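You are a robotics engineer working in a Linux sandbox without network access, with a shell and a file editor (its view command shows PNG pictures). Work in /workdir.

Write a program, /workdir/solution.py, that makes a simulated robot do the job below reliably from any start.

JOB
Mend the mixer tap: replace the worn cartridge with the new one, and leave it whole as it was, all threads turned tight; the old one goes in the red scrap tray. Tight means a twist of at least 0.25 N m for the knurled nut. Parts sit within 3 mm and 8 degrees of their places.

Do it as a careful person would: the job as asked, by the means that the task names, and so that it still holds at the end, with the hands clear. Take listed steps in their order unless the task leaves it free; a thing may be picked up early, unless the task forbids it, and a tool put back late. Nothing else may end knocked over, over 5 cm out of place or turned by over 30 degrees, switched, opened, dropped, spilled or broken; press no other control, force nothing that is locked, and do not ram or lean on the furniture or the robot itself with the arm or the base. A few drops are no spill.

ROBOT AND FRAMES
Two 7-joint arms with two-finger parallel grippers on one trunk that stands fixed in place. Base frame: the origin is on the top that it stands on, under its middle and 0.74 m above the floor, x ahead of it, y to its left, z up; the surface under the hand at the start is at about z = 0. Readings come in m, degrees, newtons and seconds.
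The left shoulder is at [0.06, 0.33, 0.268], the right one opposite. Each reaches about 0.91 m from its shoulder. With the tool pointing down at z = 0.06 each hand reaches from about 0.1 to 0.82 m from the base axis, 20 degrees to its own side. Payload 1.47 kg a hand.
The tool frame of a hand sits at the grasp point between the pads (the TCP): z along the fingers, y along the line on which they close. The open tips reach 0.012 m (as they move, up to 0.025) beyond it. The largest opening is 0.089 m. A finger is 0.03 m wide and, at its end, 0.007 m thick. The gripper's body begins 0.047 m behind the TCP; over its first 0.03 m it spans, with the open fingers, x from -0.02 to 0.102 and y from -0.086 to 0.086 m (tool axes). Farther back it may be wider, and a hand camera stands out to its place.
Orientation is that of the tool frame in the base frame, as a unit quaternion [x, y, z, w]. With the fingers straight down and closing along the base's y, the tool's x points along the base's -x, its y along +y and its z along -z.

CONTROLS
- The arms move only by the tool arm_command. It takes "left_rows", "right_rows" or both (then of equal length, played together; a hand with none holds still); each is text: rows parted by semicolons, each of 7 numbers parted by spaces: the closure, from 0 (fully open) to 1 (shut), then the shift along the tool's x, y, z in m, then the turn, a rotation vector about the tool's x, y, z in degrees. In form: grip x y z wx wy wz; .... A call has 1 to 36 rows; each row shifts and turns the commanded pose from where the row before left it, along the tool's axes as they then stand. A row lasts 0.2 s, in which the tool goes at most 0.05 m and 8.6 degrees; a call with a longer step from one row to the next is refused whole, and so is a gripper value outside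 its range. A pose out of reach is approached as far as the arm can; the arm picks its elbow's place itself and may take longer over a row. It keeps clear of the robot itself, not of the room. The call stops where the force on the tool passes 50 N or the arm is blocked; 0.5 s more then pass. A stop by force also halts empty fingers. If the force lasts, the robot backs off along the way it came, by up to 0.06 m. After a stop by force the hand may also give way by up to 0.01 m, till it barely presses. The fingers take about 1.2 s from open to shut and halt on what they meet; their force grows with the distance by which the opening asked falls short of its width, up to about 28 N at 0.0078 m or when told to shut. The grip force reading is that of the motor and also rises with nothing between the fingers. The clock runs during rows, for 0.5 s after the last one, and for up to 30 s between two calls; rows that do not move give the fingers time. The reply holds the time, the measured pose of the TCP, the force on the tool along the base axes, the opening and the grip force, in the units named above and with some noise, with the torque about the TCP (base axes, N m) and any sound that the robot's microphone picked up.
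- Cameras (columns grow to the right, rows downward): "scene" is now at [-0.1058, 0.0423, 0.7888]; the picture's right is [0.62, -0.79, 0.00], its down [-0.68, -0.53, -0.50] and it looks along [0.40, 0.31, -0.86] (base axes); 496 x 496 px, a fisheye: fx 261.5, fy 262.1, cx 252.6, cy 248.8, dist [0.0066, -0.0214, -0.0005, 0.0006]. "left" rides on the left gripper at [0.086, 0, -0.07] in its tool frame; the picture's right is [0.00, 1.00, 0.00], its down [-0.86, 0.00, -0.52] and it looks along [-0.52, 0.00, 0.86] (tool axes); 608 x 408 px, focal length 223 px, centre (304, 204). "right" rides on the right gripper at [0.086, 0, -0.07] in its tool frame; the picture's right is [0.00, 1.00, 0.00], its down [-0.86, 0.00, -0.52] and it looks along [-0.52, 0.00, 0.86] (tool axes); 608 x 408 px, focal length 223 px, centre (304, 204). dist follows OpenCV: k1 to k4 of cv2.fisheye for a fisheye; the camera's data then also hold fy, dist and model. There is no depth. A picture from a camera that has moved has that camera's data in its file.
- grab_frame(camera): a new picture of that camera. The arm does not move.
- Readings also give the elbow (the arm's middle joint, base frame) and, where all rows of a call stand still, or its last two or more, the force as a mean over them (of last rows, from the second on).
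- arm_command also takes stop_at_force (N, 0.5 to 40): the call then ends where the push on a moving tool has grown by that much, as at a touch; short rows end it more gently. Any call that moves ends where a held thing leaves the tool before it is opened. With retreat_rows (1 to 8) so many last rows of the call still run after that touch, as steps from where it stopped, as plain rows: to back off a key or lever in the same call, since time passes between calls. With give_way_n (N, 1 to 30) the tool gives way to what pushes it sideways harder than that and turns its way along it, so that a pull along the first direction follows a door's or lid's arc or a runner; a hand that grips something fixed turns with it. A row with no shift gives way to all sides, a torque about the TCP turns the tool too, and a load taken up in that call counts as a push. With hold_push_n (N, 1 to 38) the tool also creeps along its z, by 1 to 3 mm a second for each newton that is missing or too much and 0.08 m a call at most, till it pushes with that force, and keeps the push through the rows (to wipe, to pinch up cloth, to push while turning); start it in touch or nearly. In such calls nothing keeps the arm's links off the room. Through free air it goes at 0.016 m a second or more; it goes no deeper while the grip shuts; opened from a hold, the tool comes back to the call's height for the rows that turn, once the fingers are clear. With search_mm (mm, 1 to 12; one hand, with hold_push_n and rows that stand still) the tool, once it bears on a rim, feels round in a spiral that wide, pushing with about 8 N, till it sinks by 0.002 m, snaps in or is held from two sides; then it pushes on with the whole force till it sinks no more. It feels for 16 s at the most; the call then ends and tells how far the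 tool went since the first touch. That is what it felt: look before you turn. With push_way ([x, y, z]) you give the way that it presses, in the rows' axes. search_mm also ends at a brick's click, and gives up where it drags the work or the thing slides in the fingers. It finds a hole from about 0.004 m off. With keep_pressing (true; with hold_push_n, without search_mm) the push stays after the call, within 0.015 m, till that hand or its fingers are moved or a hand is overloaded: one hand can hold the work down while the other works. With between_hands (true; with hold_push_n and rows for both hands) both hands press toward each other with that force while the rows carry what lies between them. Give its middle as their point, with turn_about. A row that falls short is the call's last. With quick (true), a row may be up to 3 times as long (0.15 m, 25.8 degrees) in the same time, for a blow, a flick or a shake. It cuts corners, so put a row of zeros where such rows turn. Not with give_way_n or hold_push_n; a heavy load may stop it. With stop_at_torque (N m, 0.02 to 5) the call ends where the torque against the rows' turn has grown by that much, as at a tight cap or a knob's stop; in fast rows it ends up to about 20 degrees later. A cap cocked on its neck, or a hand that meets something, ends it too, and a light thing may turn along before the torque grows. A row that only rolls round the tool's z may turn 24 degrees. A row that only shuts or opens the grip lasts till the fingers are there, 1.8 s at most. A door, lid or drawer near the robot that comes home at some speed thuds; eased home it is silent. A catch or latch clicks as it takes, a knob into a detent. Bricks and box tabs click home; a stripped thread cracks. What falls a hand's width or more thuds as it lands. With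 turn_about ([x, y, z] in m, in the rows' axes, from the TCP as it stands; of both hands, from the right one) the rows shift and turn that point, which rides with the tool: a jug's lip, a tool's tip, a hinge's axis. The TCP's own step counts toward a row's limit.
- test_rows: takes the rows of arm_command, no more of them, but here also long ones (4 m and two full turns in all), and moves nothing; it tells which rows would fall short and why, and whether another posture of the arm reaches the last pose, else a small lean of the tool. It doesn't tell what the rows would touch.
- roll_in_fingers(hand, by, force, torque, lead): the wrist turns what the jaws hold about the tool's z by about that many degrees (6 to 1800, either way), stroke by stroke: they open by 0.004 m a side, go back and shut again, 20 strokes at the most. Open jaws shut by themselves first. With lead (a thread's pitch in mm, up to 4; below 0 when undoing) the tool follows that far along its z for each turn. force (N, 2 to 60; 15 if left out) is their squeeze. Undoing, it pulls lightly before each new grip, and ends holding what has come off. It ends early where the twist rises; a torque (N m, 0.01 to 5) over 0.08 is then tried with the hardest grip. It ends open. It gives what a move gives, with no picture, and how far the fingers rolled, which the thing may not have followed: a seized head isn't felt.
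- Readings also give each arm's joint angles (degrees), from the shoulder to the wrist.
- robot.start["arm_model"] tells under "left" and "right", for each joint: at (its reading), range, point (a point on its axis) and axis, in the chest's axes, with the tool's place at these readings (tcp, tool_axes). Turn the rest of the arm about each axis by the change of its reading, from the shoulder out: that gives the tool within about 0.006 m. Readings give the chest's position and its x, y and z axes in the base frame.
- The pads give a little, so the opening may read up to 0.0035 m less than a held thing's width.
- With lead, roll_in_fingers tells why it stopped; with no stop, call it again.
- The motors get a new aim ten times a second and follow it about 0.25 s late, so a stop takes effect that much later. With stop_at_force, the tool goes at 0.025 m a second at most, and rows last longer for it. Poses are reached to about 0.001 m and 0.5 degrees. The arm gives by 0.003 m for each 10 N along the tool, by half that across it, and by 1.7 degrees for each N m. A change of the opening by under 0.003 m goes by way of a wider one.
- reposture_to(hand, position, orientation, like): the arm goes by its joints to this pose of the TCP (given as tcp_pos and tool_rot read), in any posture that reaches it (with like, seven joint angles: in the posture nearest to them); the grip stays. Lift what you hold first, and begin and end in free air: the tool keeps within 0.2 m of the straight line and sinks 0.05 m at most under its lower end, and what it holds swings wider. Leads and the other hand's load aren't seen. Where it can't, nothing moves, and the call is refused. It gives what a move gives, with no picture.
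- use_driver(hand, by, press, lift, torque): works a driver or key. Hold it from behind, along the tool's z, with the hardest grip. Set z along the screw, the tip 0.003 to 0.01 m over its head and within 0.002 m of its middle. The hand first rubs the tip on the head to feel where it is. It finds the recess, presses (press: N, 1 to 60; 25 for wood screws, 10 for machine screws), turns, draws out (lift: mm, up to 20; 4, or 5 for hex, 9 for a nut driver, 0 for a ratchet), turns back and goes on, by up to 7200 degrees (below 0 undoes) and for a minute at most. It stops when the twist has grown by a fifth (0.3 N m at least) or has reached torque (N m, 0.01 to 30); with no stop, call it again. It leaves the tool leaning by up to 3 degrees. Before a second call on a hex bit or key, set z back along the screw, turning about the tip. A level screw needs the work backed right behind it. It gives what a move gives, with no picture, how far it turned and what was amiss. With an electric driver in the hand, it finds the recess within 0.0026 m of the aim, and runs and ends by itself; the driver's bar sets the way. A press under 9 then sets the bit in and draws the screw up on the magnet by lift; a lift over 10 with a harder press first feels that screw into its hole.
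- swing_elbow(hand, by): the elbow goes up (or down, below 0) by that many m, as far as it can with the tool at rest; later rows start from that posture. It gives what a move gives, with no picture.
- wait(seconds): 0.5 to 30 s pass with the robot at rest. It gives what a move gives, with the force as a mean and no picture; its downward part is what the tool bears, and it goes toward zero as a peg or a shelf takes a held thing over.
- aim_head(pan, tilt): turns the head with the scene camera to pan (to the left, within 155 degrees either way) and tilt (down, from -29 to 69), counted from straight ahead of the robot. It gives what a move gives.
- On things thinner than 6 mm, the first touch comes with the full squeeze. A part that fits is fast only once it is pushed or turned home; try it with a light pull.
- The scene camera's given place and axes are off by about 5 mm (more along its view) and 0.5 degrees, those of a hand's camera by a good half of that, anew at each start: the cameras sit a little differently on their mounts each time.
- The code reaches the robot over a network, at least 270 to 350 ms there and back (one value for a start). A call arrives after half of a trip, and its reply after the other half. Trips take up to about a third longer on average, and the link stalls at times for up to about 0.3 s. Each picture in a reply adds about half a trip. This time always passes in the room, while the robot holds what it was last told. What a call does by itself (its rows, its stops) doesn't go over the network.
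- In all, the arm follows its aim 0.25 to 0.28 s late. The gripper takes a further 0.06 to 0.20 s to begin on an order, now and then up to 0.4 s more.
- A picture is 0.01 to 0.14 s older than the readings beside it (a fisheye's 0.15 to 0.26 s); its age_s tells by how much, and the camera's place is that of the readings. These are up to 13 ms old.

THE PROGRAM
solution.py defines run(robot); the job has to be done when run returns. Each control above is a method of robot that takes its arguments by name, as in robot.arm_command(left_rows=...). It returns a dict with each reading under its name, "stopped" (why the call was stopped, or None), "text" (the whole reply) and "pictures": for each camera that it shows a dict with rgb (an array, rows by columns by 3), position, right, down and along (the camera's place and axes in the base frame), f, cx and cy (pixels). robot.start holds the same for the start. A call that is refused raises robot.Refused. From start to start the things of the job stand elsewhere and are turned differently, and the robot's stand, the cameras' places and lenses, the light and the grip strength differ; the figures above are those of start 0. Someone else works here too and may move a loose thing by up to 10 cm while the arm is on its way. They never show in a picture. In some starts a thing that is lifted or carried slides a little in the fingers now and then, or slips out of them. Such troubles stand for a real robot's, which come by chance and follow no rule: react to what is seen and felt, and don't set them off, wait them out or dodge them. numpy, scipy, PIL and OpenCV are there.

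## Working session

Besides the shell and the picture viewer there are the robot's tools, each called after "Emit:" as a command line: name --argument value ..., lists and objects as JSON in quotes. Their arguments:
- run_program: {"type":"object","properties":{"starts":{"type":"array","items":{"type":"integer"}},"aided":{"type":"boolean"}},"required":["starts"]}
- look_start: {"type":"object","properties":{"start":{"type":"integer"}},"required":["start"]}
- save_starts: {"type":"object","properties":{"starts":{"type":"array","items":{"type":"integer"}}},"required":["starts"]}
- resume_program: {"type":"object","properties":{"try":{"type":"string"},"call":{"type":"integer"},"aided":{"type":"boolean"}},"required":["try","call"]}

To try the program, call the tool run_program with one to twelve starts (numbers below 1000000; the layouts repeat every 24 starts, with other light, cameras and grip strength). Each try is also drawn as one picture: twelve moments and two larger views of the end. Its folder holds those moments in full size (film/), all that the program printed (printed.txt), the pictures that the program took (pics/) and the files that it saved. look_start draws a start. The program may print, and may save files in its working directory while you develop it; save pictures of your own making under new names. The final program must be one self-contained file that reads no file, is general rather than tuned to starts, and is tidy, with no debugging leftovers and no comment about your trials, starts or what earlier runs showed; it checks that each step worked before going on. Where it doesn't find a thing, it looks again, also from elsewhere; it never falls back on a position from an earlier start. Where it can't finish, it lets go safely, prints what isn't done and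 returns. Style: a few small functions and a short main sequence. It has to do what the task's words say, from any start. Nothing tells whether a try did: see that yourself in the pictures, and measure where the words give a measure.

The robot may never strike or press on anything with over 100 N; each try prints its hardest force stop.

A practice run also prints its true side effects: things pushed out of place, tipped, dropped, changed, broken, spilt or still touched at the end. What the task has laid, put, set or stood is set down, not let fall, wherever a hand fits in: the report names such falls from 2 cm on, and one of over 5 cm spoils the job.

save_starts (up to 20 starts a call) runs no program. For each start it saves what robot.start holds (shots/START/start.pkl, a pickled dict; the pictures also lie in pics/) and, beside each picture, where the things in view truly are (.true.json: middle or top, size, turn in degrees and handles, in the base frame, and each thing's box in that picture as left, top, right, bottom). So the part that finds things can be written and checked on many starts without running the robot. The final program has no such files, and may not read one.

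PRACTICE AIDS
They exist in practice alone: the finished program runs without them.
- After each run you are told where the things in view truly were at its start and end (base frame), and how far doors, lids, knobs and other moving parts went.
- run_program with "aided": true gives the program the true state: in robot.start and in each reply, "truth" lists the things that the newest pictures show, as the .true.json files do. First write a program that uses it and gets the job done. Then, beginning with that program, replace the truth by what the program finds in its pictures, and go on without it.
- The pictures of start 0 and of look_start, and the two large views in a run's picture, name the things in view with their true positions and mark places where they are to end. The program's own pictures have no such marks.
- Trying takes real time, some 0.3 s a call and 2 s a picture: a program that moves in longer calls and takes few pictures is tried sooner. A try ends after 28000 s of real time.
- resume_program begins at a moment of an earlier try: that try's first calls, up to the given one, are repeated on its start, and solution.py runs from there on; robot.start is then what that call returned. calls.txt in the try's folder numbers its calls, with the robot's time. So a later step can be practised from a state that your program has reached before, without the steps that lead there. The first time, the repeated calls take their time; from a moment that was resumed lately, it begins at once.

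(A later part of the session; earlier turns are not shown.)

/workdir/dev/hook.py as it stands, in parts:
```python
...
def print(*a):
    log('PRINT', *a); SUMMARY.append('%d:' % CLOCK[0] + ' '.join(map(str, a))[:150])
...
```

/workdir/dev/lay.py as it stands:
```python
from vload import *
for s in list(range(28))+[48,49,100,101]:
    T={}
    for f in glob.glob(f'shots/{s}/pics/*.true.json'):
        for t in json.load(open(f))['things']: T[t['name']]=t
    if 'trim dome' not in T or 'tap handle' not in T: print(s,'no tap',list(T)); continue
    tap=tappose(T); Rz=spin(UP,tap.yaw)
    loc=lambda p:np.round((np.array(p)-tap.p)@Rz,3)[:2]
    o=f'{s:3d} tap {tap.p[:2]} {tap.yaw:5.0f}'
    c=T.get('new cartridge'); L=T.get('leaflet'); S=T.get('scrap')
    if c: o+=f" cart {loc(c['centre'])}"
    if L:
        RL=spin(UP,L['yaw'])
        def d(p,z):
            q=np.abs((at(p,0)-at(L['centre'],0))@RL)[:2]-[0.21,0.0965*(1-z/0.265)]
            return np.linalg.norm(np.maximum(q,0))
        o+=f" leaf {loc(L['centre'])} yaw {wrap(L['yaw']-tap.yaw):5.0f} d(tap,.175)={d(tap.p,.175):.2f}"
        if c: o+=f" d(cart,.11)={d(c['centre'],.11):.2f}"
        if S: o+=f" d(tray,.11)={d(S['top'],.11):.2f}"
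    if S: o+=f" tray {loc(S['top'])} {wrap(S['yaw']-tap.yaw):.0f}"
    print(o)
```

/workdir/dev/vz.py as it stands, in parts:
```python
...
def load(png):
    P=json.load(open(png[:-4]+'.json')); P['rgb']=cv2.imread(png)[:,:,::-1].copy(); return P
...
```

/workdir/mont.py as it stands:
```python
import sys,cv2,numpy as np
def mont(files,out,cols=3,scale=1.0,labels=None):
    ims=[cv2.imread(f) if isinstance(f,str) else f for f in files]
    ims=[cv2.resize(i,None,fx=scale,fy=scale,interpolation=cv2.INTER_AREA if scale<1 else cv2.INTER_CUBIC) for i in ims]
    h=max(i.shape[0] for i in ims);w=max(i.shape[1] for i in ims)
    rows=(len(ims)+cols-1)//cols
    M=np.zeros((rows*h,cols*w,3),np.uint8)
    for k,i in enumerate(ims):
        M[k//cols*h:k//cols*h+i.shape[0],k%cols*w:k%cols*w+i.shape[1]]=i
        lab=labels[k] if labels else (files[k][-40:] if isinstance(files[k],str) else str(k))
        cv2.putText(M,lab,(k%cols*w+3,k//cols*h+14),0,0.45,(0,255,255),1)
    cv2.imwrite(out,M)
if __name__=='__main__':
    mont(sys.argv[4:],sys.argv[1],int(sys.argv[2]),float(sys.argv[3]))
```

```bash
cd /workdir; ls runs | tail -8; for s in 26 29 38 47; do echo == $s; grep -E "PRESS|TRUE|STEP|PRINT|HELD|TAP " runs/021_start$s/log.txt | cut -c1-260 | head -48; done
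```

```text
019_start5
020_start0
020_start14
020_start23
021_start26
021_start29
021_start38
021_start47
== 26
  81.3 TAP score 0.27 shape 0 at [0.5803 0.0637 0.    ] err [ 0.3 -1.3] yaw 0.0 fitter left mount [-0.5 -1.2 -2.9  4.2  0.7 -0.1]
  88.9 STEP inspect new cartridge True
 110.2 HELD handle in tool [-1.  -0.1 30.7] centre [-32.5  -0.   10.7] yaw err -0.1 tilt 3 pitch 0.0
 115.8 PRINT remove handle: the handle slipped from the fingers
 125.6 STEP remove handle True
 146.9 PRINT remove trim dome: the trim dome slipped from the fingers
 162.9 PRESS trim dome proud inf
 162.9 TRUE {'name': 'trim dome', 'centre': [0.58, 0.065, 0.117], 'size': [0.054, 0.054, 0.028], 'yaw': 179.0, 'tilt': 0, 'foot_top_z': [0.103, 0.131]}
 280.9 PRINT remove trim dome: the trim dome is nowhere to be seen
 384.3 PRINT remove trim dome: the trim dome is nowhere to be seen
 501.2 PRINT remove trim dome: the trim dome is nowhere to be seen
 619.5 PRINT remove trim dome: the trim dome is nowhere to be seen
 738.7 PRINT remove trim dome: the trim dome is nowhere to be seen
 860.8 PRINT remove trim dome: the trim dome is nowhere to be seen
 985.1 PRINT remove trim dome: the trim dome is nowhere to be seen
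 985.1 STEP remove trim dome False
 988.8 STEP withdraw trim dome True
 988.8 PRINT Not done: remove trim dome, remove knurled nut, scrap worn cartridge, fit new cartridge, fit knurled nut, fit trim dome, fit handle
== 29
  76.6 TAP score 0.33 shape 0 at [ 0.2518 -0.2013  0.    ] err [0.8 0.7] yaw -0.1 fitter right mount [ 0.2 -0.1 -5.5 -1.8  2.6 -1.3]
  92.0 STEP inspect new cartridge True
 117.7 HELD handle in tool [ 1.1  0.1 30.3] centre [32.6  0.   9.3] yaw err -0.1 tilt 3 pitch 0.0
 135.8 STEP remove handle True
 156.4 HELD trim dome in tool [ 0.1 -0.7 25.6] centre [ 0.1 -0.6 11.6] yaw err -0.1 tilt 0 pitch 0.0
 174.3 STEP remove trim dome True
 269.1 HELD knurled nut in tool [-0.  -0.2 23.5] centre [-0.1 -0.2 15.5] yaw err 59.3 tilt 0 pitch 0.0
 317.7 STEP remove knurled nut True
 357.5 HELD worn cartridge in tool [-1.6 -0.4 63.2] centre [-1.3 -0.5 29.2] yaw err -0.5 tilt 1 pitch 0.0
 385.0 STEP scrap worn cartridge True
 417.7 HELD new cartridge in tool [ 0.9  0.1 63.9] centre [ 0.9  0.2 28.9] yaw err -3.5 tilt 0 pitch 0.0
 448.4 PRESS new cartridge proud inf
 448.4 TRUE {'name': 'new cartridge', 'centre': [0.251, -0.201, 0.115], 'size': [0.035, 0.035, 0.069], 'yaw': -43.0, 'tilt': 0, 'foot_top_z': [0.08, 0.149]}
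 448.4 PRINT fit new cartridge: the new cartridge does not sit on its seat
 669.4 PRINT fit new cartridge: the new cartridge is nowhere to be seen
 909.9 PRINT fit new cartridge: the new cartridge is nowhere to be seen
1137.6 PRINT fit new cartridge: the new cartridge is nowhere to be seen
1355.4 PRINT fit new cartridge: the new cartridge is nowhere to be seen
1614.9 PRINT fit new cartridge: the new cartridge is nowhere to be seen
1852.9 PRINT fit new cartridge: the new cartridge is nowhere to be seen
2081.0 PRINT fit new cartridge: the new cartridge is nowhere to be seen
2081.0 STEP fit new cartridge False
2091.2 STEP withdraw new cartridge True
2091.2 PRINT Not done: fit new cartridge, fit knurled nut, fit trim dome, fit handle
== 38
  66.7 TAP score 0.20 shape 0 at [ 0.1146 -0.1291  0.    ] err [-0.4  0.9] yaw -0.1 fitter right mount [-0.7 -1.9  0.9 -8.1  3.9  2.1]
  81.9 STEP inspect new cartridge True
  99.7 HELD handle in tool [-0.3 -0.  30.1] centre [-31.8   0.2  10.1] yaw err -0.2 tilt 3 pitch 0.0
 122.1 STEP remove handle True
 140.5 HELD trim dome in tool [-0.1  0.1 24.6] centre [-0.1  0.1 10.6] yaw err 0.0 tilt 0 pitch 0.0
 158.9 STEP remove trim dome True
 251.3 HELD knurled nut in tool [ 0.5  0.2 23.7] centre [ 0.6  0.2 15.7] yaw err 106.7 tilt 1 pitch 0.0
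 272.9 STEP remove knurled nut True
 309.9 HELD worn cartridge in tool [ 0.6  0.5 63.2] centre [ 0.6  0.5 29.2] yaw err -0.1 tilt 0 pitch 0.0
 367.5 HELD worn cartridge in tool [-3.5  0.3 63.8] centre [-3.3  0.3 28.8] yaw err 3.7 tilt 1 pitch 0.0
 394.3 STEP scrap worn cartridge True
 431.9 HELD new cartridge in tool [ 2.5  0.3 70.9] centre [ 1.8  0.4 30.9] yaw err -1.6 tilt 18 pitch -20.0
 475.8 HELD new cartridge in tool [-2.  -0.3 62.4] centre [-2.  -0.2 27.4] yaw err -1.0 tilt 0 pitch 0.0
 481.1 PRINT fit new cartridge: the right hand did not get through: stopped in row 14 (right hand): the arm was blocked (upper arm on something outside); the commanded pose is now the measured one
 482.6 HELD new cartridge in tool [-0.3  0.8 63.1] centre [-0.9  0.2 28.1] yaw err -1.2 tilt 2 pitch 0.0
 526.5 HELD new cartridge in tool [ 0.1 -0.6 63.8] centre [ 0.3 -0.6 28.8] yaw err 0.2 tilt 1 pitch 0.0
 567.7 PRESS new cartridge proud 0.3
 567.7 TRUE {'name': 'new cartridge', 'centre': [0.115, -0.13, 0.115], 'size': [0.035, 0.035, 0.069], 'yaw': 91.0, 'tilt': 0, 'foot_top_z': [0.08, 0.149]}
 567.7 STEP fit new cartridge True
 598.5 PRINT fit knurled nut: the knurled nut slipped from the fingers
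 627.5 HELD knurled nut in tool [-1.6 -0.4 25.6] centre [-1.6 -0.4 17.6] yaw err -91.9 tilt 0 pitch 0.0
 753.0 PRESS knurled nut proud 0.8
 753.0 TRUE {'name': 'knurled nut', 'centre': [0.115, -0.13, 0.113], 'size': [0.048, 0.048, 0.016], 'yaw': 71.0, 'tilt': 0, 'foot_top_z': [0.105, 0.121]}
 753.0 STEP fit knurled nut True
 782.5 HELD trim dome in tool [-0.9 -0.2 25.9] centre [-0.9 -0.2 11.9] yaw err 178.9 tilt 0 pitch 0.0
 815.8 PRESS trim dome proud 1.5
 815.8 TRUE {'name': 'trim dome', 'centre': [0.115, -0.13, 0.117], 'size': [0.054, 0.054, 0.028], 'yaw': -164.0, 'tilt': 0, 'foot_top_z': [0.103, 0.131]}
 815.8 STEP fit trim dome True
 851.4 HELD handle in tool [ 2.   0.3 25.3] centre [33.6 -0.   8.4] yaw err -0.6 tilt 0 pitch 0.0
 886.9 PRESS handle proud 3.8
 886.9 TRUE {'name': 'tap handle', 'centre': [0.114, -0.097, 0.15], 'size': [0.099, 0.036, 0.034], 'yaw': 91.0, 'tilt': 3, 'foot_top_z': [0.13, 0.17]}
 886.9 PRINT fit handle: the handle does not sit on its seat
 903.3 HELD handle in tool [-0.2  0.4 33.3] centre [-31.8   1.   13.5] yaw err -0.9 tilt 3 pitch 0.0
 988.8 PRESS handle proud 3.5
 988.8 TRUE {'name': 'tap handle', 'centre': [0.115, -0.098, 0.151], 'size': [0.099, 0.036, 0.034], 'yaw': 89.0, 'tilt': 2, 'foot_top_z': [0.133, 0.17]}
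 988.8 PRINT fit handle: the handle does not sit on its seat
1004.7 HELD handle in tool [-0.5 -0.3 31.9] centre [30.6 -5.  13.8] yaw err -8.7 tilt 2 pitch 0.0
1093.2 PRESS handle proud 3.3
1093.2 TRUE {'name': 'tap handle', 'centre': [0.115, -0.098, 0.151], 'size': [0.099, 0.036, 0.034], 'yaw': 89.0, 'tilt': 2, 'foot_top_z': [0.132, 0.17]}
1093.2 PRINT fit handle: the handle does not sit on its seat
1110.6 HELD handle in tool [ 0.5  0.1 30.9] centre [31.  -7.8 11.9] yaw err -14.9 tilt 2 pitch 0.0
1200.4 PRESS handle proud 3.5
1200.4 TRUE {'name': 'tap handle', 'centre': [0.115, -0.098, 0.151], 'size': [0.099, 0.036, 0.034], 'yaw': 89.0, 'tilt': 1, 'foot_top_z': [0.133, 0.17]}
1200.4 PRINT fit handle: the handle does not sit on its seat
1225.3 HELD handle in tool [-0.3  0.3 31.3] centre [30.2 -7.9 13.4] yaw err -14.9 tilt 1 pitch 0.0
1314.1 PRESS handle proud 3.4
1314.1 TRUE {'name': 'tap handle', 'centre': [0.115, -0.098, 0.151], 'size': [0.099, 0.036, 0.034], 'yaw': 89.0, 'tilt': 2, 'foot_top_z': [0.132, 0.17]}
1314.1 PRINT fit handle: the handle does not sit on its seat
== 47
  54.5 TAP score 0.23 shape 0 at [ 0.2347 -0.1199  0.    ] err [-0.3  0.1] yaw 0.2 fitter right mount [ 2.2 -1.9 -4.3  1.8 -0.7 -0.9]
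  81.2 STEP inspect new cartridge True
 100.6 HELD handle in tool [-1.4 -0.2 29.6] centre [-32.9  -0.2   9.6] yaw err 0.2 tilt 3 pitch 0.0
 117.2 STEP remove handle True
 139.0 HELD trim dome in tool [-0.3 -0.4 25.7] centre [-0.2 -0.4 11.7] yaw err 0.1 tilt 0 pitch 0.0
 161.9 STEP remove trim dome True
 266.3 HELD knurled nut in tool [ 0.5 -0.3 24.5] centre [ 0.5 -0.3 15.5] yaw err -61.5 tilt 0 pitch 0.0
 284.7 STEP remove knurled nut True
 326.4 PRINT scrap worn cartridge: the worn cartridge slipped from the fingers
 368.4 HELD worn cartridge in tool [-0.4 -0.7 62.3] centre [-0.5 -0.6 27.3] yaw err 0.4 tilt 0 pitch 0.0
 393.4 STEP scrap worn cartridge True
 428.8 HELD new cartridge in tool [-2.9 -0.3 69. ] centre [-2.8 -0.6 29. ] yaw err -1.1 tilt 16 pitch 12.9
 468.9 HELD new cartridge in tool [ 1.5 -0.1 64.1] centre [ 1.5  0.  29.1] yaw err 1.0 tilt 0 pitch 0.0
 506.2 PRESS new cartridge proud inf
 506.2 TRUE {'name': 'new cartridge', 'centre': [0.235, -0.12, 0.115], 'size': [0.035, 0.035, 0.069], 'yaw': -90.0, 'tilt': 0, 'foot_top_z': [0.08, 0.149]}
 506.2 PRINT fit new cartridge: the new cartridge does not sit on its seat
 734.3 PRINT fit new cartridge: the new cartridge is nowhere to be seen
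 992.3 PRINT fit new cartridge: the new cartridge is nowhere to be seen
1234.1 PRINT fit new cartridge: the new cartridge is nowhere to be seen
1473.2 PRINT fit new cartridge: the new cartridge is nowhere to be seen
1726.4 PRINT fit new cartridge: the new cartridge is nowhere to be seen
1963.6 PRINT fit new cartridge: the new cartridge is nowhere to be seen
2206.0 PRINT fit new cartridge: the new cartridge is nowhere to be seen
2206.0 STEP fit new cartridge False
2217.2 STEP withdraw new cartridge True
2217.2 PRINT Not done: fit new cartridge, fit knurled nut, fit trim dome, fit handle
```

```bash
cd /workdir; sh() { awk -v a=$2 -v b=$3 '$1>=a && $1<=b' runs/021_start$1/log.txt | cut -c1-250; }; echo 26; sh 26 136 163; echo 29; sh 29 422 449; echo 47; sh 47 490 507
```

```text
26
 137.7    feel l [0.5801, 0.0627, 0.129] h -12.0 lean 0.2 F [0.1, -0.7, 0.3] T [0.02, 0.02, 0.01] w 0.0862 J [16 28 12 96 -6 56 19] 
 139.2    follow l [0.5807, 0.0639, 0.1279] h -12.0 lean 0.2 F [-0.2, 0.4, 0.0] T [-0.03, 0.01, 0.03] w 0.0862 J [16 28 12 96 -7 56 19] 
 140.7    follow l [0.5805, 0.0634, 0.129] h -12.0 lean 0.3 F [-0.2, -0.2, 0.1] T [0.01, -0.02, 0.03] w 0.0862 J [16 28 12 96 -7 56 20] 
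 142.2    follow l [0.5796, 0.0637, 0.1281] h -12.0 lean 0.3 F [-0.2, -0.3, -0.4] T [-0.02, -0.05, -0.05] w 0.0862 J [16 27 12 96 -7 55 20] 
 144.6    fingers l [0.58, 0.0647, 0.1279] h -12.4 lean 0.0 F [0.5, 1.43, 0.01] T [0.0, 0.03, -0.04] w 0.0531 J [16 27 12 96 -7 55 19] 
 146.9    follow l [0.5797, 0.0634, 0.1785] h -12.4 lean 0.3 F [0.7, 0.7, 0.4] T [-0.03, -0.01, 0.01] w 0.0 J [16 25 13 92 -6 63 18] heard: pop stopped in row 8 (left hand): the held thing left the tool; the commanded p
 146.9 PRINT remove trim dome: the trim dome slipped from the fingers
 148.6    fingers l [0.5798, 0.0635, 0.1788] h -12.4 lean 0.3 F [0.05, -0.02, 0.21] T [0.01, 0.0, 0.01] w 0.0197 J [16 25 13 92 -6 63 18] 
 150.4    follow l [0.5799, 0.0635, 0.2177] h -12.4 lean 0.3 F [0.1, -1.0, 0.3] T [0.02, 0.01, 0.06] w 0.0197 J [16 23 13 88 -5 69 18] 
 151.9    follow l [0.5808, 0.0634, 0.2307] h -12.4 lean 0.3 F [-0.3, 0.2, -0.2] T [0.0, -0.01, 0.03] w 0.0197 J [16 23 13 86 -5 71 18] 
 153.3    fingers l [0.5808, 0.0635, 0.2306] h -12.4 lean 0.3 F [-0.16, 0.11, -0.12] T [-0.01, 0.01, 0.02] w 0.0321 J [16 23 13 86 -5 71 18] 
 157.4    follow l [0.5801, 0.0639, 0.2072] h -89.8 lean 0.4 F [0.4, 0.4, 0.7] T [0.01, 0.01, -0.02] w 0.0321 J [  7  24  23  90 -10  67 -56] 
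 161.1    feel l [0.5803, 0.0632, 0.1545] h -89.8 lean 0.4 F [-2.0, -0.3, 8.2] T [0.01, 0.19, -0.02] w 0.0325 J [  7  27  23  95 -11  59 -55] heard: snap 
 162.9    follow l [0.5804, 0.064, 0.2247] h -89.8 lean 0.0 F [-0.1, -0.2, 0.2] T [-0.01, 0.0, 0.05] w 0.0322 J [  7  24  23  87 -10  70 -56] 
 162.9 PRESS trim dome proud inf
 162.9 LOOK 16 pressed
 162.9 TRUE {'name': 'trim dome', 'centre': [0.58, 0.065, 0.117], 'size': [0.054, 0.054, 0.028], 'yaw': 179.0, 'tilt': 0, 'foot_top_z': [0.103, 0.131]}
29
 422.1    follow r [0.2509, -0.2012, 0.1871] h 134.5 lean 0.3 F [-1.3, -0.2, -0.7] T [-0.02, 0.0, -0.02] w 0.0239 J [ 50 -51 -15 162 -12  68 -88] 
 423.5    follow r [0.2516, -0.2017, 0.1881] h 134.5 lean 0.3 F [0.2, 0.8, 0.1] T [-0.01, -0.01, 0.02] w 0.0239 J [ 50 -51 -15 162 -12  68 -88] 
 425.2    feel r [0.2519, -0.2016, 0.1766] h 134.5 lean 0.3 F [-0.2, 0.4, -0.9] T [0.01, 0.02, 0.01] w 0.0239 J [ 50 -51 -15 164 -13  66 -89] stopped in row 5 (right hand): the force on the tool changed by as much as 
 430.1    nudge r [0.2516, -0.2018, 0.1435] h 132.8 lean 0.1 F [-0.47, -0.56, 2.84] T [0.05, 0.01, 0.02] w 0.0239 J [ 49 -47 -16 168 -14  59 -87] the right tool went since the first touch: [-0.0006, -0.0001, -0.0322] stopped in row 3 (right hand): it
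 431.4    feel r [0.2516, -0.2018, 0.1435] h 132.8 lean 0.1 F [0.6, -0.2, -0.1] T [0.04, -0.01, -0.01] w 0.0239 J [ 49 -47 -16 168 -14  59 -87] stopped in row 2 (right hand): the force on the tool changed by as much as 
 432.8    fingers r [0.2517, -0.2018, 0.1435] h 132.8 lean 0.1 F [-0.16, -0.03, -0.11] T [0.01, -0.01, 0.02] w 0.0436 J [ 49 -47 -16 168 -14  59 -87] 
 434.4    follow r [0.252, -0.2014, 0.1837] h 132.8 lean 0.1 F [-0.4, 0.1, -0.7] T [0.04, 0.01, -0.03] w 0.0436 J [ 49 -51 -14 163 -12  67 -87] 
 436.1    follow r [0.2519, -0.2016, 0.2296] h 132.9 lean 0.2 F [-0.4, -0.5, -0.1] T [-0.01, 0.03, 0.04] w 0.0436 J [ 50 -52 -13 156 -10  76 -87] 
 437.9    fingers r [0.2519, -0.2017, 0.2294] h 132.8 lean 0.2 F [-0.03, -0.07, 0.18] T [0.02, 0.01, 0.0] w 0.0 J [ 50 -52 -13 156 -10  75 -87] 
 442.3    follow r [0.2521, -0.2016, 0.2148] h 43.3 lean 0.1 F [-0.5, 0.2, 0.7] T [0.03, -0.02, -0.01] w 0.0 J [ 26 -51   6 158   5  72 -14] 
 443.7    follow r [0.2515, -0.2011, 0.2137] h 43.3 lean 0.1 F [-0.7, -1.0, 0.9] T [-0.01, -0.02, -0.01] w 0.0 J [ 26 -51   6 159   5  72 -14] 
 446.8    feel r [0.2523, -0.2009, 0.1734] h 43.4 lean 0.3 F [-3.4, -1.0, 8.6] T [0.01, 0.1, -0.01] w 0.0 J [ 26 -49   7 164   6  64 -14] 
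 448.4    follow r [0.252, -0.2011, 0.2262] h 43.4 lean 0.2 F [0.2, 0.3, 0.2] T [-0.04, -0.02, 0.02] w 0.0 J [ 26 -51   6 156   5  74 -14] 
 448.4 PRESS new cartridge proud inf
 448.4 LOOK 31 pressed
 448.4 TRUE {'name': 'new cartridge', 'centre': [0.251, -0.201, 0.115], 'size': [0.035, 0.035, 0.069], 'yaw': -43.0, 'tilt': 0, 'foot_top_z': [0.08, 0.149]}
 448.4 PRINT fit new cartridge: the new cartridge does not sit on its seat
47
 490.3    fingers r [0.235, -0.1208, 0.143] h 25.3 lean 0.5 F [-0.07, 0.09, 0.16] T [0.01, 0.0, -0.01] w 0.0436 J [ 26 -36  24 161  18  54  10] 
 492.2    follow r [0.2359, -0.1209, 0.183] h 25.3 lean 0.6 F [0.2, -0.1, 0.1] T [0.0, 0.01, 0.0] w 0.0436 J [ 26 -40  21 157  16  62  10] 
 493.8    follow r [0.2351, -0.121, 0.2306] h 25.3 lean 0.1 F [0.6, 1.0, 0.2] T [0.0, 0.01, -0.01] w 0.0436 J [ 25 -43  20 150  14  71  10] 
 495.6    fingers r [0.235, -0.121, 0.2303] h 25.3 lean 0.2 F [-0.18, -0.35, -0.1] T [-0.03, -0.01, 0.03] w 0.0 J [ 25 -43  20 150  14  71  10] 
 498.4    follow r [0.2354, -0.1202, 0.2136] h 1.1 lean 0.4 F [0.8, -0.5, -0.1] T [-0.01, 0.0, 0.04] w 0.0 J [ 20 -44  25 152  18  69  31] 
 499.9    follow r [0.2348, -0.1197, 0.2134] h 1.1 lean 0.2 F [0.1, 0.8, -0.9] T [-0.02, -0.01, -0.02] w 0.0 J [ 20 -44  25 152  19  69  31] 
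 501.3    follow r [0.2345, -0.1196, 0.2144] h 0.6 lean 0.2 F [-0.3, -0.3, 0.4] T [0.04, 0.02, -0.02] w 0.0 J [ 20 -44  25 152  19  69  31] 
 504.6    feel r [0.2346, -0.1195, 0.1732] h 0.6 lean 0.2 F [-0.4, -1.2, 7.3] T [-0.09, 0.05, -0.04] w 0.0 J [ 20 -41  28 157  21  61  31] 
 506.2    follow r [0.2335, -0.1196, 0.2262] h 0.6 lean 0.4 F [-0.8, 0.2, 0.8] T [0.04, -0.02, -0.01] w 0.0 J [ 20 -45  25 151  18  71  32] 
 506.2 PRESS new cartridge proud inf
 506.2 LOOK 32 pressed
 506.2 TRUE {'name': 'new cartridge', 'centre': [0.235, -0.12, 0.115], 'size': [0.035, 0.035, 0.069], 'yaw': -90.0, 'tilt': 0, 'foot_top_z': [0.08, 0.149]}
 506.2 PRINT fit new cartridge: the new cartridge does not sit on its seat
```

```bash
cd /workdir; sh() { awk -v a=$2 -v b=$3 '$1>=a && $1<=b' runs/021_start$1/log.txt | cut -c1-270; }; sh 38 468 490;  sh 38 851 887
```

```text
 468.4    follow r [0.3163, -0.4377, 0.0625] h 82.1 lean 0.2 F [0.2, -0.1, -0.2] T [0.01, 0.0, 0.0] w 0.0562 J [ -19  -18   -4  167   -2   30 -103] 
 469.9    follow r [0.3163, -0.4378, 0.0625] h 82.1 lean 0.2 F [0.9, 0.6, 0.3] T [-0.04, 0.01, 0.0] w 0.0562 J [ -19  -18   -4  167   -2   30 -103] 
 471.7    fingers r [0.317, -0.4381, 0.0627] h 81.8 lean 0.2 F [-0.08, -0.03, -0.01] T [-0.02, -0.02, 0.02] w 0.024 J [ -19  -18   -4  167   -2   31 -102] 
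 473.8    follow r [0.3163, -0.4383, 0.0932] h 81.8 lean 0.2 F [0.1, 0.1, 0.5] T [0.03, 0.02, 0.01] w 0.024 J [ -21  -24   -2  165   -1   39 -103] 
 475.8    follow r [0.3164, -0.438, 0.2294] h 81.8 lean 0.2 F [-0.5, -0.1, -0.2] T [0.01, -0.04, 0.0] w 0.024 J [ -21  -39   -1  150   -1   68 -103] 
 475.8 LOOK 30 held
 475.8 HELD new cartridge in tool [-2.  -0.3 62.4] centre [-2.  -0.2 27.4] yaw err -1.0 tilt 0 pitch 0.0
 481.1    follow r [0.1696, -0.2158, 0.2283] h 32.6 lean 1.4 F [0.1, -0.2, -0.2] T [0.01, 0.01, -0.02] w 0.024 J [ -9 -85  29 160  30 104 -32] the right upper arm leant on something, up to 52 N stopped in row 14 (right hand): the arm was blocked (upper arm on something
 481.1 PRINT fit new cartridge: the right hand did not get through: stopped in row 14 (right hand): the arm was blocked (upper arm on something outside); the commanded pose is now the measured one
 482.6    follow r [0.1693, -0.2154, 0.2301] h 32.6 lean 1.4 F [0.4, -0.1, -0.9] T [0.03, -0.01, 0.01] w 0.024 J [ -9 -85  29 160  30 104 -32] 
 482.6 LOOK 31 held
 482.6 HELD new cartridge in tool [-0.3  0.8 63.1] centre [-0.9  0.2 28.1] yaw err -1.2 tilt 2 pitch 0.0
 489.7    follow r [0.3159, -0.442, 0.0979] h -83.7 lean 0.1 F [0.0, -0.1, -0.6] T [-0.01, 0.02, 0.02] w 0.024 J [-78 -44  59 161  46  55  25] 
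 851.4    follow r [0.2982, -0.1265, 0.2313] h 264.5 lean 0.3 F [-0.2, -0.4, 0.5] T [0.01, -0.02, -0.02] w 0.0363 J [-32 -62  53 141  45  88  92] 
 851.4 LOOK 48 held
 851.4 HELD handle in tool [ 2.   0.3 25.3] centre [33.6 -0.   8.4] yaw err -0.6 tilt 0 pitch 0.0
 859.2    follow r [0.1147, -0.1295, 0.1855] h 90.2 lean 0.0 F [0.2, 0.5, -1.0] T [0.0, -0.02, 0.01] w 0.0363 J [ 40 -64  29 164  26  78 -41] 
 860.6    follow r [0.1149, -0.1293, 0.1866] h 90.2 lean 0.1 F [-0.2, 0.3, 0.1] T [0.0, 0.01, 0.05] w 0.0363 J [ 40 -64  29 164  26  78 -41] 
 862.4    feel r [0.1153, -0.1295, 0.1725] h 90.2 lean 0.0 F [-0.2, -1.1, -0.2] T [-0.03, -0.03, -0.01] w 0.0363 J [ 40 -64  30 166  28  76 -42] stopped in row 5 (right hand): the force on the tool changed by as much as 
 865.9    nudge r [0.1149, -0.1313, 0.1602] h 90.2 lean 0.3 F [-0.3, -2.33, 4.37] T [-0.05, 0.05, 0.0] w 0.0363 J [ 41 -64  31 168  29  74 -42] the right tool went since the first touch: [-0.0005, -0.0019, -0.0125] stopped in row 3 (right hand): it sank and bears again,
 867.4    feel r [0.115, -0.1311, 0.1602] h 90.2 lean 0.3 F [-0.6, -1.2, 1.1] T [-0.03, -0.01, -0.03] w 0.0363 J [ 41 -64  31 168  29  73 -42] stopped in row 3 (right hand): the force on the tool changed by as much as 
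 869.0    fingers r [0.115, -0.1312, 0.1601] h 90.2 lean 0.3 F [-0.17, 0.07, 0.17] T [-0.01, 0.0, 0.02] w 0.0557 J [ 41 -64  31 168  29  73 -42] 
 870.9    follow r [0.1147, -0.1312, 0.2003] h 90.2 lean 0.3 F [0.2, 0.5, 0.8] T [-0.01, -0.01, -0.03] w 0.0557 J [ 40 -65  27 162  25  80 -42] 
 872.3    follow r [0.1147, -0.1315, 0.2296] h 90.2 lean 0.3 F [0.7, -1.6, 0.4] T [-0.01, -0.03, 0.02] w 0.0557 J [ 39 -65  25 158  22  84 -41] 
 874.2    fingers r [0.1147, -0.1314, 0.2293] h 90.2 lean 0.3 F [-0.43, 0.05, -0.07] T [0.02, 0.05, -0.03] w 0.0 J [ 39 -65  25 158  22  84 -41] 
 878.6    follow r [0.1141, -0.1295, 0.2033] h 0.3 lean 0.4 F [-0.7, -0.4, -0.4] T [0.02, -0.03, -0.04] w 0.0 J [ 15 -80  41 159  40  96  28] 
 880.0    follow r [0.1146, -0.1285, 0.2036] h -0.2 lean 0.3 F [0.8, 0.4, 0.0] T [0.01, 0.0, 0.01] w 0.0 J [ 15 -79  41 159  40  96  28] 
 881.5    follow r [0.1157, -0.1292, 0.2024] h 0.2 lean 0.4 F [0.0, 0.1, 0.1] T [0.01, -0.02, -0.03] w 0.0 J [ 15 -80  41 159  40  95  28] 
 883.0    follow r [0.114, -0.1295, 0.2032] h 0.0 lean 0.3 F [0.1, 0.0, -0.1] T [-0.04, -0.01, 0.01] w 0.0 J [ 15 -80  41 159  40  96  28] 
 885.2    feel r [0.1144, -0.129, 0.1848] h 0.0 lean 0.3 F [0.1, -0.4, 1.0] T [0.0, -0.02, 0.03] w 0.0 J [ 16 -80  43 161  43  93  29] stopped in row 7 (right hand): the force on the tool changed by as much as 
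 886.9    follow r [0.1149, -0.129, 0.2295] h 0.0 lean 0.2 F [1.2, 0.3, 0.8] T [0.01, -0.02, 0.02] w 0.0 J [ 14 -78  37 155  37  97  29] 
 886.9 PRESS handle proud 3.8
 886.9 LOOK 49 pressed
 886.9 TRUE {'name': 'tap handle', 'centre': [0.114, -0.097, 0.15], 'size': [0.099, 0.036, 0.034], 'yaw': 91.0, 'tilt': 3, 'foot_top_z': [0.13, 0.17]}
 886.9 PRINT fit handle: the handle does not sit on its seat
 886.9 PICK handle right
```

```bash
cd /workdir; ls runs/021_start38 runs/021_start38/film; cat runs/021_start38/printed.txt | cut -c1-600; python3 dev/lay.py 2>&1 | head -40
```

```text
runs/021_start38:
calls.txt
data
film
film.png
log.txt
pics
printed.txt
room.png
solution.py

runs/021_start38/film:
00_0s.png
01_48s.png
02_101s.png
03_147s.png
04_236s.png
05_375s.png
06_577s.png
07_753s.png
08_930s.png
09_1089s.png
10_1341s.png
11_1646s.png
solution.py:932: RuntimeWarning: invalid value encountered in arccos
  log('  ', sys._getframe(2).f_back.f_code.co_name if name == 'arm_command' else name, side[0], g('tcp_pos'), 'h %.1f lean %.1f' % (bearing(R[:, 1]) + 90, np.degrees(np.arccos(-R[2, 2]))),
['tap err [-0.4  0.9] -0.1', '481:fit new cartridge: the right hand did not get through: stopped in row 14 (right hand): the arm was blocked (upper arm on something outside); the comma', '598:fit knurled nut: the knurled nut slipped from the fingers', '886:fit handle: the handle does not sit on its seat', '988:fit handle: the handle does not sit on its seat', '1093:fit handle: the handle does not sit on its seat', '1200:fit handle: the handle does not sit on its seat', '1314:fit handle: the handle does not sit on its seat', '1423:fit handle: the handle does not sit on its seat', '1533:fit hand
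  0 tap [0.58  0.065]   180 cart [-0.184 -0.134] leaf [0.032 0.281] yaw   -18 d(tap,.175)=0.24 d(cart,.11)=0.40 d(tray,.11)=0.45 tray [ 0.56 -0.13] -4
  1 tap [0.58  0.065]  -180 cart [-0.074 -0.144] leaf [-0.026  0.205] yaw    20 d(tap,.175)=0.17 d(cart,.11)=0.26 d(tray,.11)=0.51 tray [ 0.56 -0.13] -4
  2 tap [0.58  0.065]   180 cart [ 0.046 -0.099] leaf [-0.001  0.247] yaw   -18 d(tap,.175)=0.20 d(cart,.11)=0.26 d(tray,.11)=0.46 tray [ 0.56 -0.13] -4
  3 tap [0.58  0.065]   180 cart [-0.035 -0.131] leaf [-0.113  0.244] yaw    18 d(tap,.175)=0.23 d(cart,.11)=0.32 d(tray,.11)=0.60 tray [ 0.56 -0.13] -4
  4 tap [ 0.165 -0.18 ]    90 cart [-0.06  -0.142] tray [ 0.56 -0.13] -4
  5 tap [ 0.251 -0.202]   -45 cart [-0.18   0.107] leaf [0.125 0.238] yaw    -2 d(tap,.175)=0.21 d(cart,.11)=0.12 d(tray,.11)=0.38 tray [ 0.56 -0.13] -4
  6 tap [ 0.165 -0.18 ]    90 cart [-0.025 -0.17 ] tray [ 0.56 -0.13] -4
  7 tap [0.58  0.065]   180 cart [-0.123  0.042] leaf [0.016 0.242] yaw   -17 d(tap,.175)=0.20 d(cart,.11)=0.18 d(tray,.11)=0.44 tray [ 0.56 -0.13] -4
  8 tap [ 0.251 -0.202]   -45 cart [-0.204  0.09 ] leaf [-0.036  0.282] yaw     5 d(tap,.175)=0.25 d(cart,.11)=0.12 d(tray,.11)=0.53 tray [ 0.56 -0.13] -4
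  9 tap [0.58  0.065]   180 cart [ 0.035 -0.151] tray [ 0.56 -0.13] -4
 10 tap [0.115 0.07 ]    90 cart [-0.152 -0.003]
 11 tap [ 0.235 -0.12 ]   -90 cart [-0.186 -0.109] leaf [0.125 0.3  ] yaw    12 d(tap,.175)=0.23 d(cart,.11)=0.33 d(tray,.11)=0.47 tray [ 0.56 -0.13] -4
 12 tap [ 0.235 -0.12 ]   -90 cart [-0.03  -0.163] leaf [0.061 0.309] yaw    20 d(tap,.175)=0.24 d(cart,.11)=0.36
 13 tap [0.58  0.065]   180 cart [-0.123 -0.031] leaf [0.029 0.275] yaw    19 d(tap,.175)=0.22 d(cart,.11)=0.19 d(tray,.11)=0.52 tray [ 0.56 -0.13] -4
 14 tap [ 0.115 -0.13 ]    90 cart [-0.183 -0.069]
 15 tap [0.58  0.065]   180 cart [0.015 0.143] leaf [0.011 0.384] yaw     5 d(tap,.175)=0.35 d(cart,.11)=0.18 d(tray,.11)=0.58 tray [ 0.56 -0.13] -4
 16 tap [ 0.165 -0.18 ]    90 cart [-0.145 -0.09 ] tray [ 0.56 -0.13] -4
 17 tap [0.165 0.12 ]    90 cart [ 0.012 -0.152] tray [ 0.56 -0.13] -4
 18 tap [0.58  0.065]   180 cart [-0.182  0.026] leaf [-0.02   0.302] yaw   -15 d(tap,.175)=0.25 d(cart,.11)=0.25 d(tray,.11)=0.51 tray [ 0.56 -0.13] -4
 19 tap [0.58  0.065]   180 cart [-0.042 -0.118] leaf [-0.117  0.207] yaw     3 d(tap,.175)=0.18 d(cart,.11)=0.27 d(tray,.11)=0.55 tray [ 0.56 -0.13] -4
 20 tap [0.185 0.03 ]   -90 cart [-0.189  0.126] leaf [-0.013  0.348] yaw   -19 d(tap,.175)=0.29 d(cart,.11)=0.21
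 21 tap [ 0.235 -0.12 ]   -90 cart [-0.09  -0.081] leaf [0.115 0.354] yaw   -16 d(tap,.175)=0.34 d(cart,.11)=0.42
 22 tap [0.58  0.065]   180 cart [-0.007 -0.17 ] leaf [-0.085  0.243] yaw    18 d(tap,.175)=0.22 d(cart,.11)=0.36 d(tray,.11)=0.58 tray [ 0.56 -0.13] -4
 23 tap [ 0.235 -0.12 ]   -90 cart [ 0.107 -0.087] leaf [0.059 0.335] yaw    10 d(tap,.175)=0.29 d(cart,.11)=0.37 d(tray,.11)=0.53 tray [ 0.56 -0.13] -4
 24 tap [0.58  0.065]   180 cart [-0.184 -0.134] leaf [0.032 0.281] yaw   -18 d(tap,.175)=0.24 d(cart,.11)=0.40 d(tray,.11)=0.45 tray [ 0.56 -0.13] -4
 25 tap [0.58  0.065]   180 cart [-0.074 -0.144] leaf [-0.026  0.205] yaw    20 d(tap,.175)=0.17 d(cart,.11)=0.26 d(tray,.11)=0.51 tray [ 0.56 -0.13] -4
 26 tap [0.58  0.065]   180 cart [ 0.046 -0.099] leaf [-0.001  0.247] yaw   -18 d(tap,.175)=0.20 d(cart,.11)=0.26 d(tray,.11)=0.46 tray [ 0.56 -0.13] -4
 27 tap [0.58  0.065]   180 cart [-0.035 -0.131] leaf [-0.113  0.244] yaw    18 d(tap,.175)=0.23 d(cart,.11)=0.32 d(tray,.11)=0.60 tray [ 0.56 -0.13] -4
 48 tap [0.58  0.065]   180 cart [-0.184 -0.134] leaf [0.032 0.281] yaw   -18 d(tap,.175)=0.24 d(cart,.11)=0.40 d(tray,.11)=0.45 tray [ 0.56 -0.13] -4
 49 tap [0.58  0.065]   180 cart [-0.074 -0.144] leaf [-0.026  0.205] yaw    20 d(tap,.175)=0.17 d(cart,.11)=0.26 d(tray,.11)=0.51 tray [ 0.56 -0.13] -4
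100 tap [ 0.165 -0.18 ]    90 cart [-0.059 -0.142] tray [ 0.56 -0.13] -4
101 tap [ 0.251 -0.202]   -45 cart [-0.18   0.107] leaf [0.125 0.238] yaw    -2 d(tap,.175)=0.21 d(cart,.11)=0.12 d(tray,.11)=0.38 tray [ 0.56 -0.13] -4
```

View /workdir/runs/021_start38/film.png

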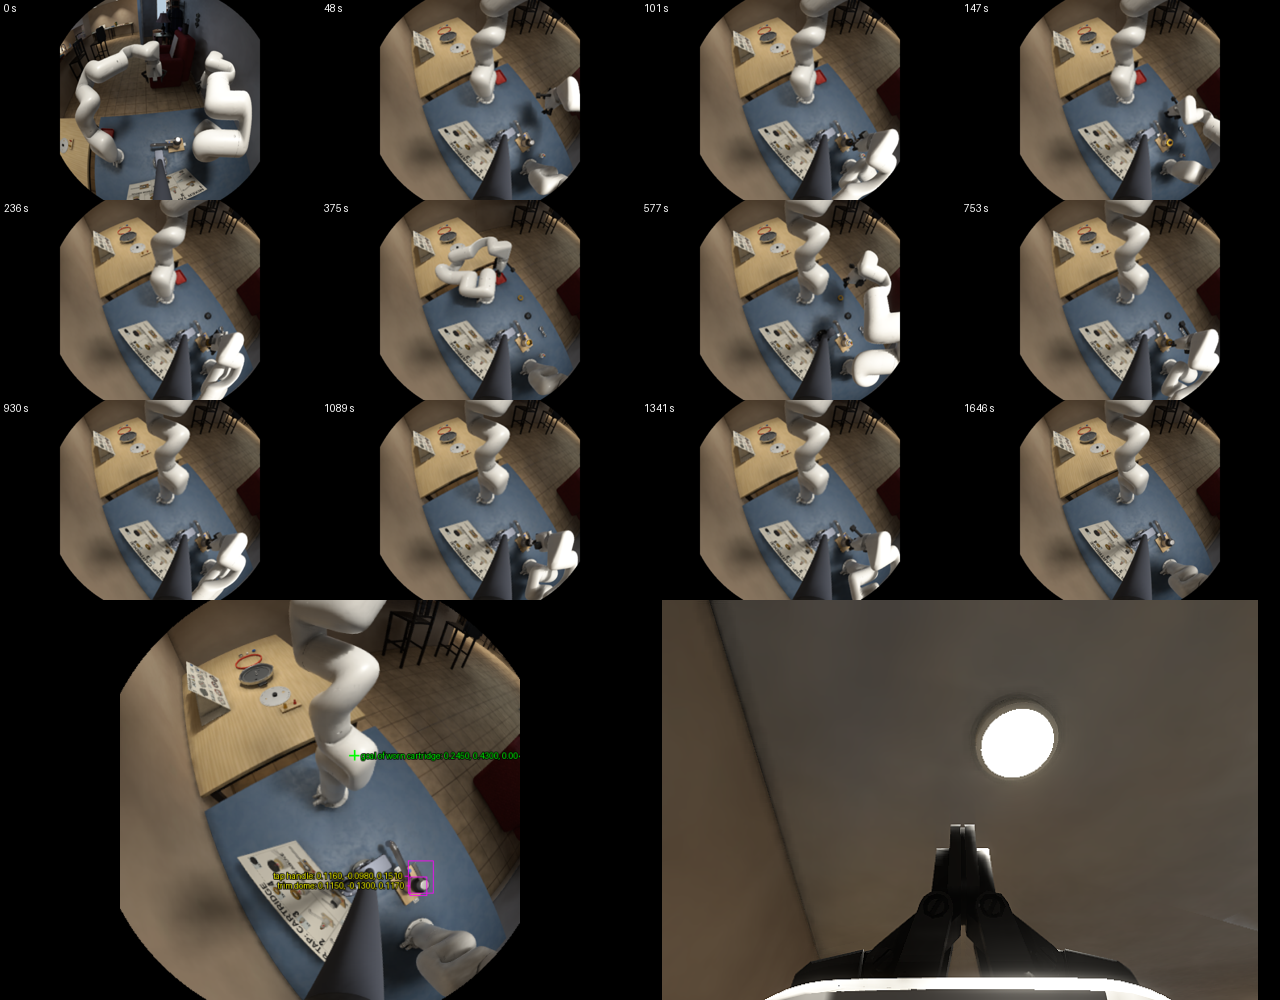

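```bash
cd /workdir; python3 - <<'E'
import pickle,glob,json
for f in sorted(glob.glob('runs/021_start38/data/*.pkl'))[:6]:
    d=pickle.load(open(f,'rb'))
    for t in d['truth']:
        if 'leaf' in t['name']: print(f,t)
for s in (5,0,20):
  for f in glob.glob(f'shots/{s}/pics/*.true.json'):
    for t in json.load(open(f)):
        if isinstance(t,dict) and 'leaf' in t['name']: print(f,t)
d=pickle.load(open('shots/14/start.pkl','rb'))
print(json.dumps(d['arm_model']['right']))
E
grep -n "upper arm\|forearm\|leant" runs/*/log.txt | cut -c1-250 | head; grep -n "481\.\|480\." runs/021_start38/calls.txt | cut -c1-400; grep -n " 50 N\|force on the tool passed\|passed" runs/021_start29/log.txt | cut -c1-250 | head
```

```text
runs/021_start38/data/005_measure_tap.pkl {'name': 'leaflet', 'centre': [-0.211, 0.01, 0.133], 'size': [0.42, 0.193, 0.265], 'yaw': 103.0, 'tilt': 0, 'foot_top_z': [0.0, 0.265]}
{"at": [-69.11, -22.98, 42.13, 108.73, 15.21, 88.73, 150.34], "range": [[-175.0, 175.0], [-116.0, 118.0], [-175.0, 175.0], [-3.0, 181.0], [-175.0, 175.0], [-95.0, 178.0], [-175.0, 175.0]], "point": [[0.06, -0.33, 0.0], [0.06, -0.33, 0.0], [0.0192, -0.2231, 0.2698], [0.0649, -0.2441, 0.285], [0.3739, -0.3967, 0.3524], [0.3739, -0.3967, 0.3524], [0.44, -0.4343, 0.2555]], "axis": [[0.0, 0.0, 1.0], [0.9343, 0.3566, 0.0], [-0.1392, 0.3647, 0.9207], [0.4727, 0.8414, -0.2619], [0.8688, -0.4947, -0.0215], [0.4948, 0.869, 0.0005], [0.0008, 0.0002, -1.0]], "slides": [false, false, false, false, false, false, false], "tcp": [0.4402, -0.4342, 0.1057], "tool_axes": [[-1.0, 0.0, -0.0008], [0.0, 1.0, 0.0002], [0.0008, 0.0002, -1.0]]}
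runs/021_start26/log.txt:128: 216.3    reposture_to r [0.2596, -0.0505, 0.9128] h 42.7 lean 103.9 F [-0.2, -0.2, 0.2] T [-0.02, 0.03, 0.0] w 0.0888 J [ 46 -36   4  94  -6  17 -13] the right forearm leant on something, up to 83 N stopped (right hand):
runs/021_start26/log.txt:129: 217.4    follow r [0.2596, -0.0472, 0.908] h 43.1 lean 103.1 F [0.6, 0.1, 0.3] T [-0.01, 0.05, 0.02] w 0.0888 J [ 45 -36   4  95  -6  18 -12] the right forearm leant on something, up to 42 N stopped in row 2 (right hand)
runs/021_start26/log.txt:130: 218.5    fingers r [0.2597, -0.0471, 0.9079] h 43.1 lean 103.1 F [-0.1, 0.04, -0.11] T [0.0, 0.0, -0.02] w 0.0888 J [ 45 -36   4  95  -6  18 -12] the right forearm leant on something, up to 14 N 
runs/021_start26/log.txt:132: 222.0    reposture_to r [0.5205, -0.381, 0.3501] h -6.4 lean 0.3 F [0.2, 0.3, -0.4] T [0.04, 0.03, -0.01] w 0.0888 J [ -3  -2  -3 100   0  82   0] the right forearm leant on something, up to 18 N 
runs/021_start26/log.txt:159: 277.9    follow r [0.2652, -0.1919, 0.3492] h 49.8 lean 0.5 F [-0.1, 0.0, 0.3] T [-0.02, 0.02, -0.02] w 0.0888 J [ 22 -45   7 133   4  91 -22] the right forearm leant on something, up to 22 N stopped in row 29 (right han
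runs/021_start26/log.txt:161: 280.9    follow r [0.2373, -0.1948, 0.3477] h 52.9 lean 1.1 F [-0.3, -0.7, -0.1] T [0.01, -0.03, -0.04] w 0.0888 J [ 24 -49   8 135   5  94 -23] the right forearm leant on something, up to 92 N stopped in row 4 (right ha
runs/021_start26/log.txt:164: 286.5    reposture_to r [0.1554, -0.2572, 1.128] h 37.2 lean 174.8 F [-0.4, 0.3, 0.8] T [-0.02, -0.02, 0.02] w 0.0888 J [ 31  -8   3  49   0 -35   3] the right forearm leant on something, up to 9 N 
runs/021_start26/log.txt:196: 339.7    reposture_to r [0.3312, -0.1076, 0.911] h 48.1 lean 94.2 F [-0.7, -0.1, 1.7] T [-0.11, 0.07, -0.06] w 0.0888 J [ 46 -31  -5  82  14  35 -37] the right forearm leant on something, up to 40 N stopped (right hand):
runs/021_start26/log.txt:197: 340.9    follow r [0.3322, -0.0965, 0.8917] h 49.5 lean 91.4 F [0.8, -0.1, 0.6] T [-0.01, 0.01, 0.04] w 0.0888 J [ 45 -32  -4  85  14  36 -36] the right forearm leant on something, up to 51 N stopped in row 2 (right hand
runs/021_start26/log.txt:198: 342.0    fingers r [0.3325, -0.096, 0.8908] h 49.6 lean 91.4 F [-0.07, 0.27, 0.26] T [0.01, 0.0, 0.0] w 0.0888 J [ 45 -32  -4  85  14  36 -36] the right forearm leant on something, up to 14 N 
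242:242 481.1 s arm_command
759:759 1481.1 s arm_command
661:1498.8    reposture_to l [0.5908, 0.2175, 0.7979] h -3.5 lean 72.6 F [-1.3, 0.3, 2.3] T [0.0, 0.04, 0.02] w 0.0889 J [-15  -6  25  66  -4  47  15] stopped (left hand): the force on the tool passed its limit at 50 N (the re
```

```bash
cd /workdir; cat dev/dv.py | head -30; ls runs/021_start38/data | head -12; python3 dev/dv.py 3 1 runs/021_start38/data/00[123]_*.pkl
```

```text
import sys,pickle,glob,cv2,numpy as np
sys.path.insert(0,'/workdir')
from mont import mont
fs=sys.argv[3:]
mont([pickle.load(open(f,'rb'))['P']['rgb'][:,:,::-1].copy() for f in fs],'/workdir/v/m.png',int(sys.argv[1]),float(sys.argv[2]),[f[5:].replace('/data','')[:-4] for f in fs])
001_survey.pkl
002_survey.pkl
003_survey.pkl
004_find.pkl
005_measure_tap.pkl
006_measure_tap.pkl
007_measure_tap.pkl
008_measure_tap.pkl
009_find.pkl
010_find.pkl
011_held.pkl
012_find.pkl
```

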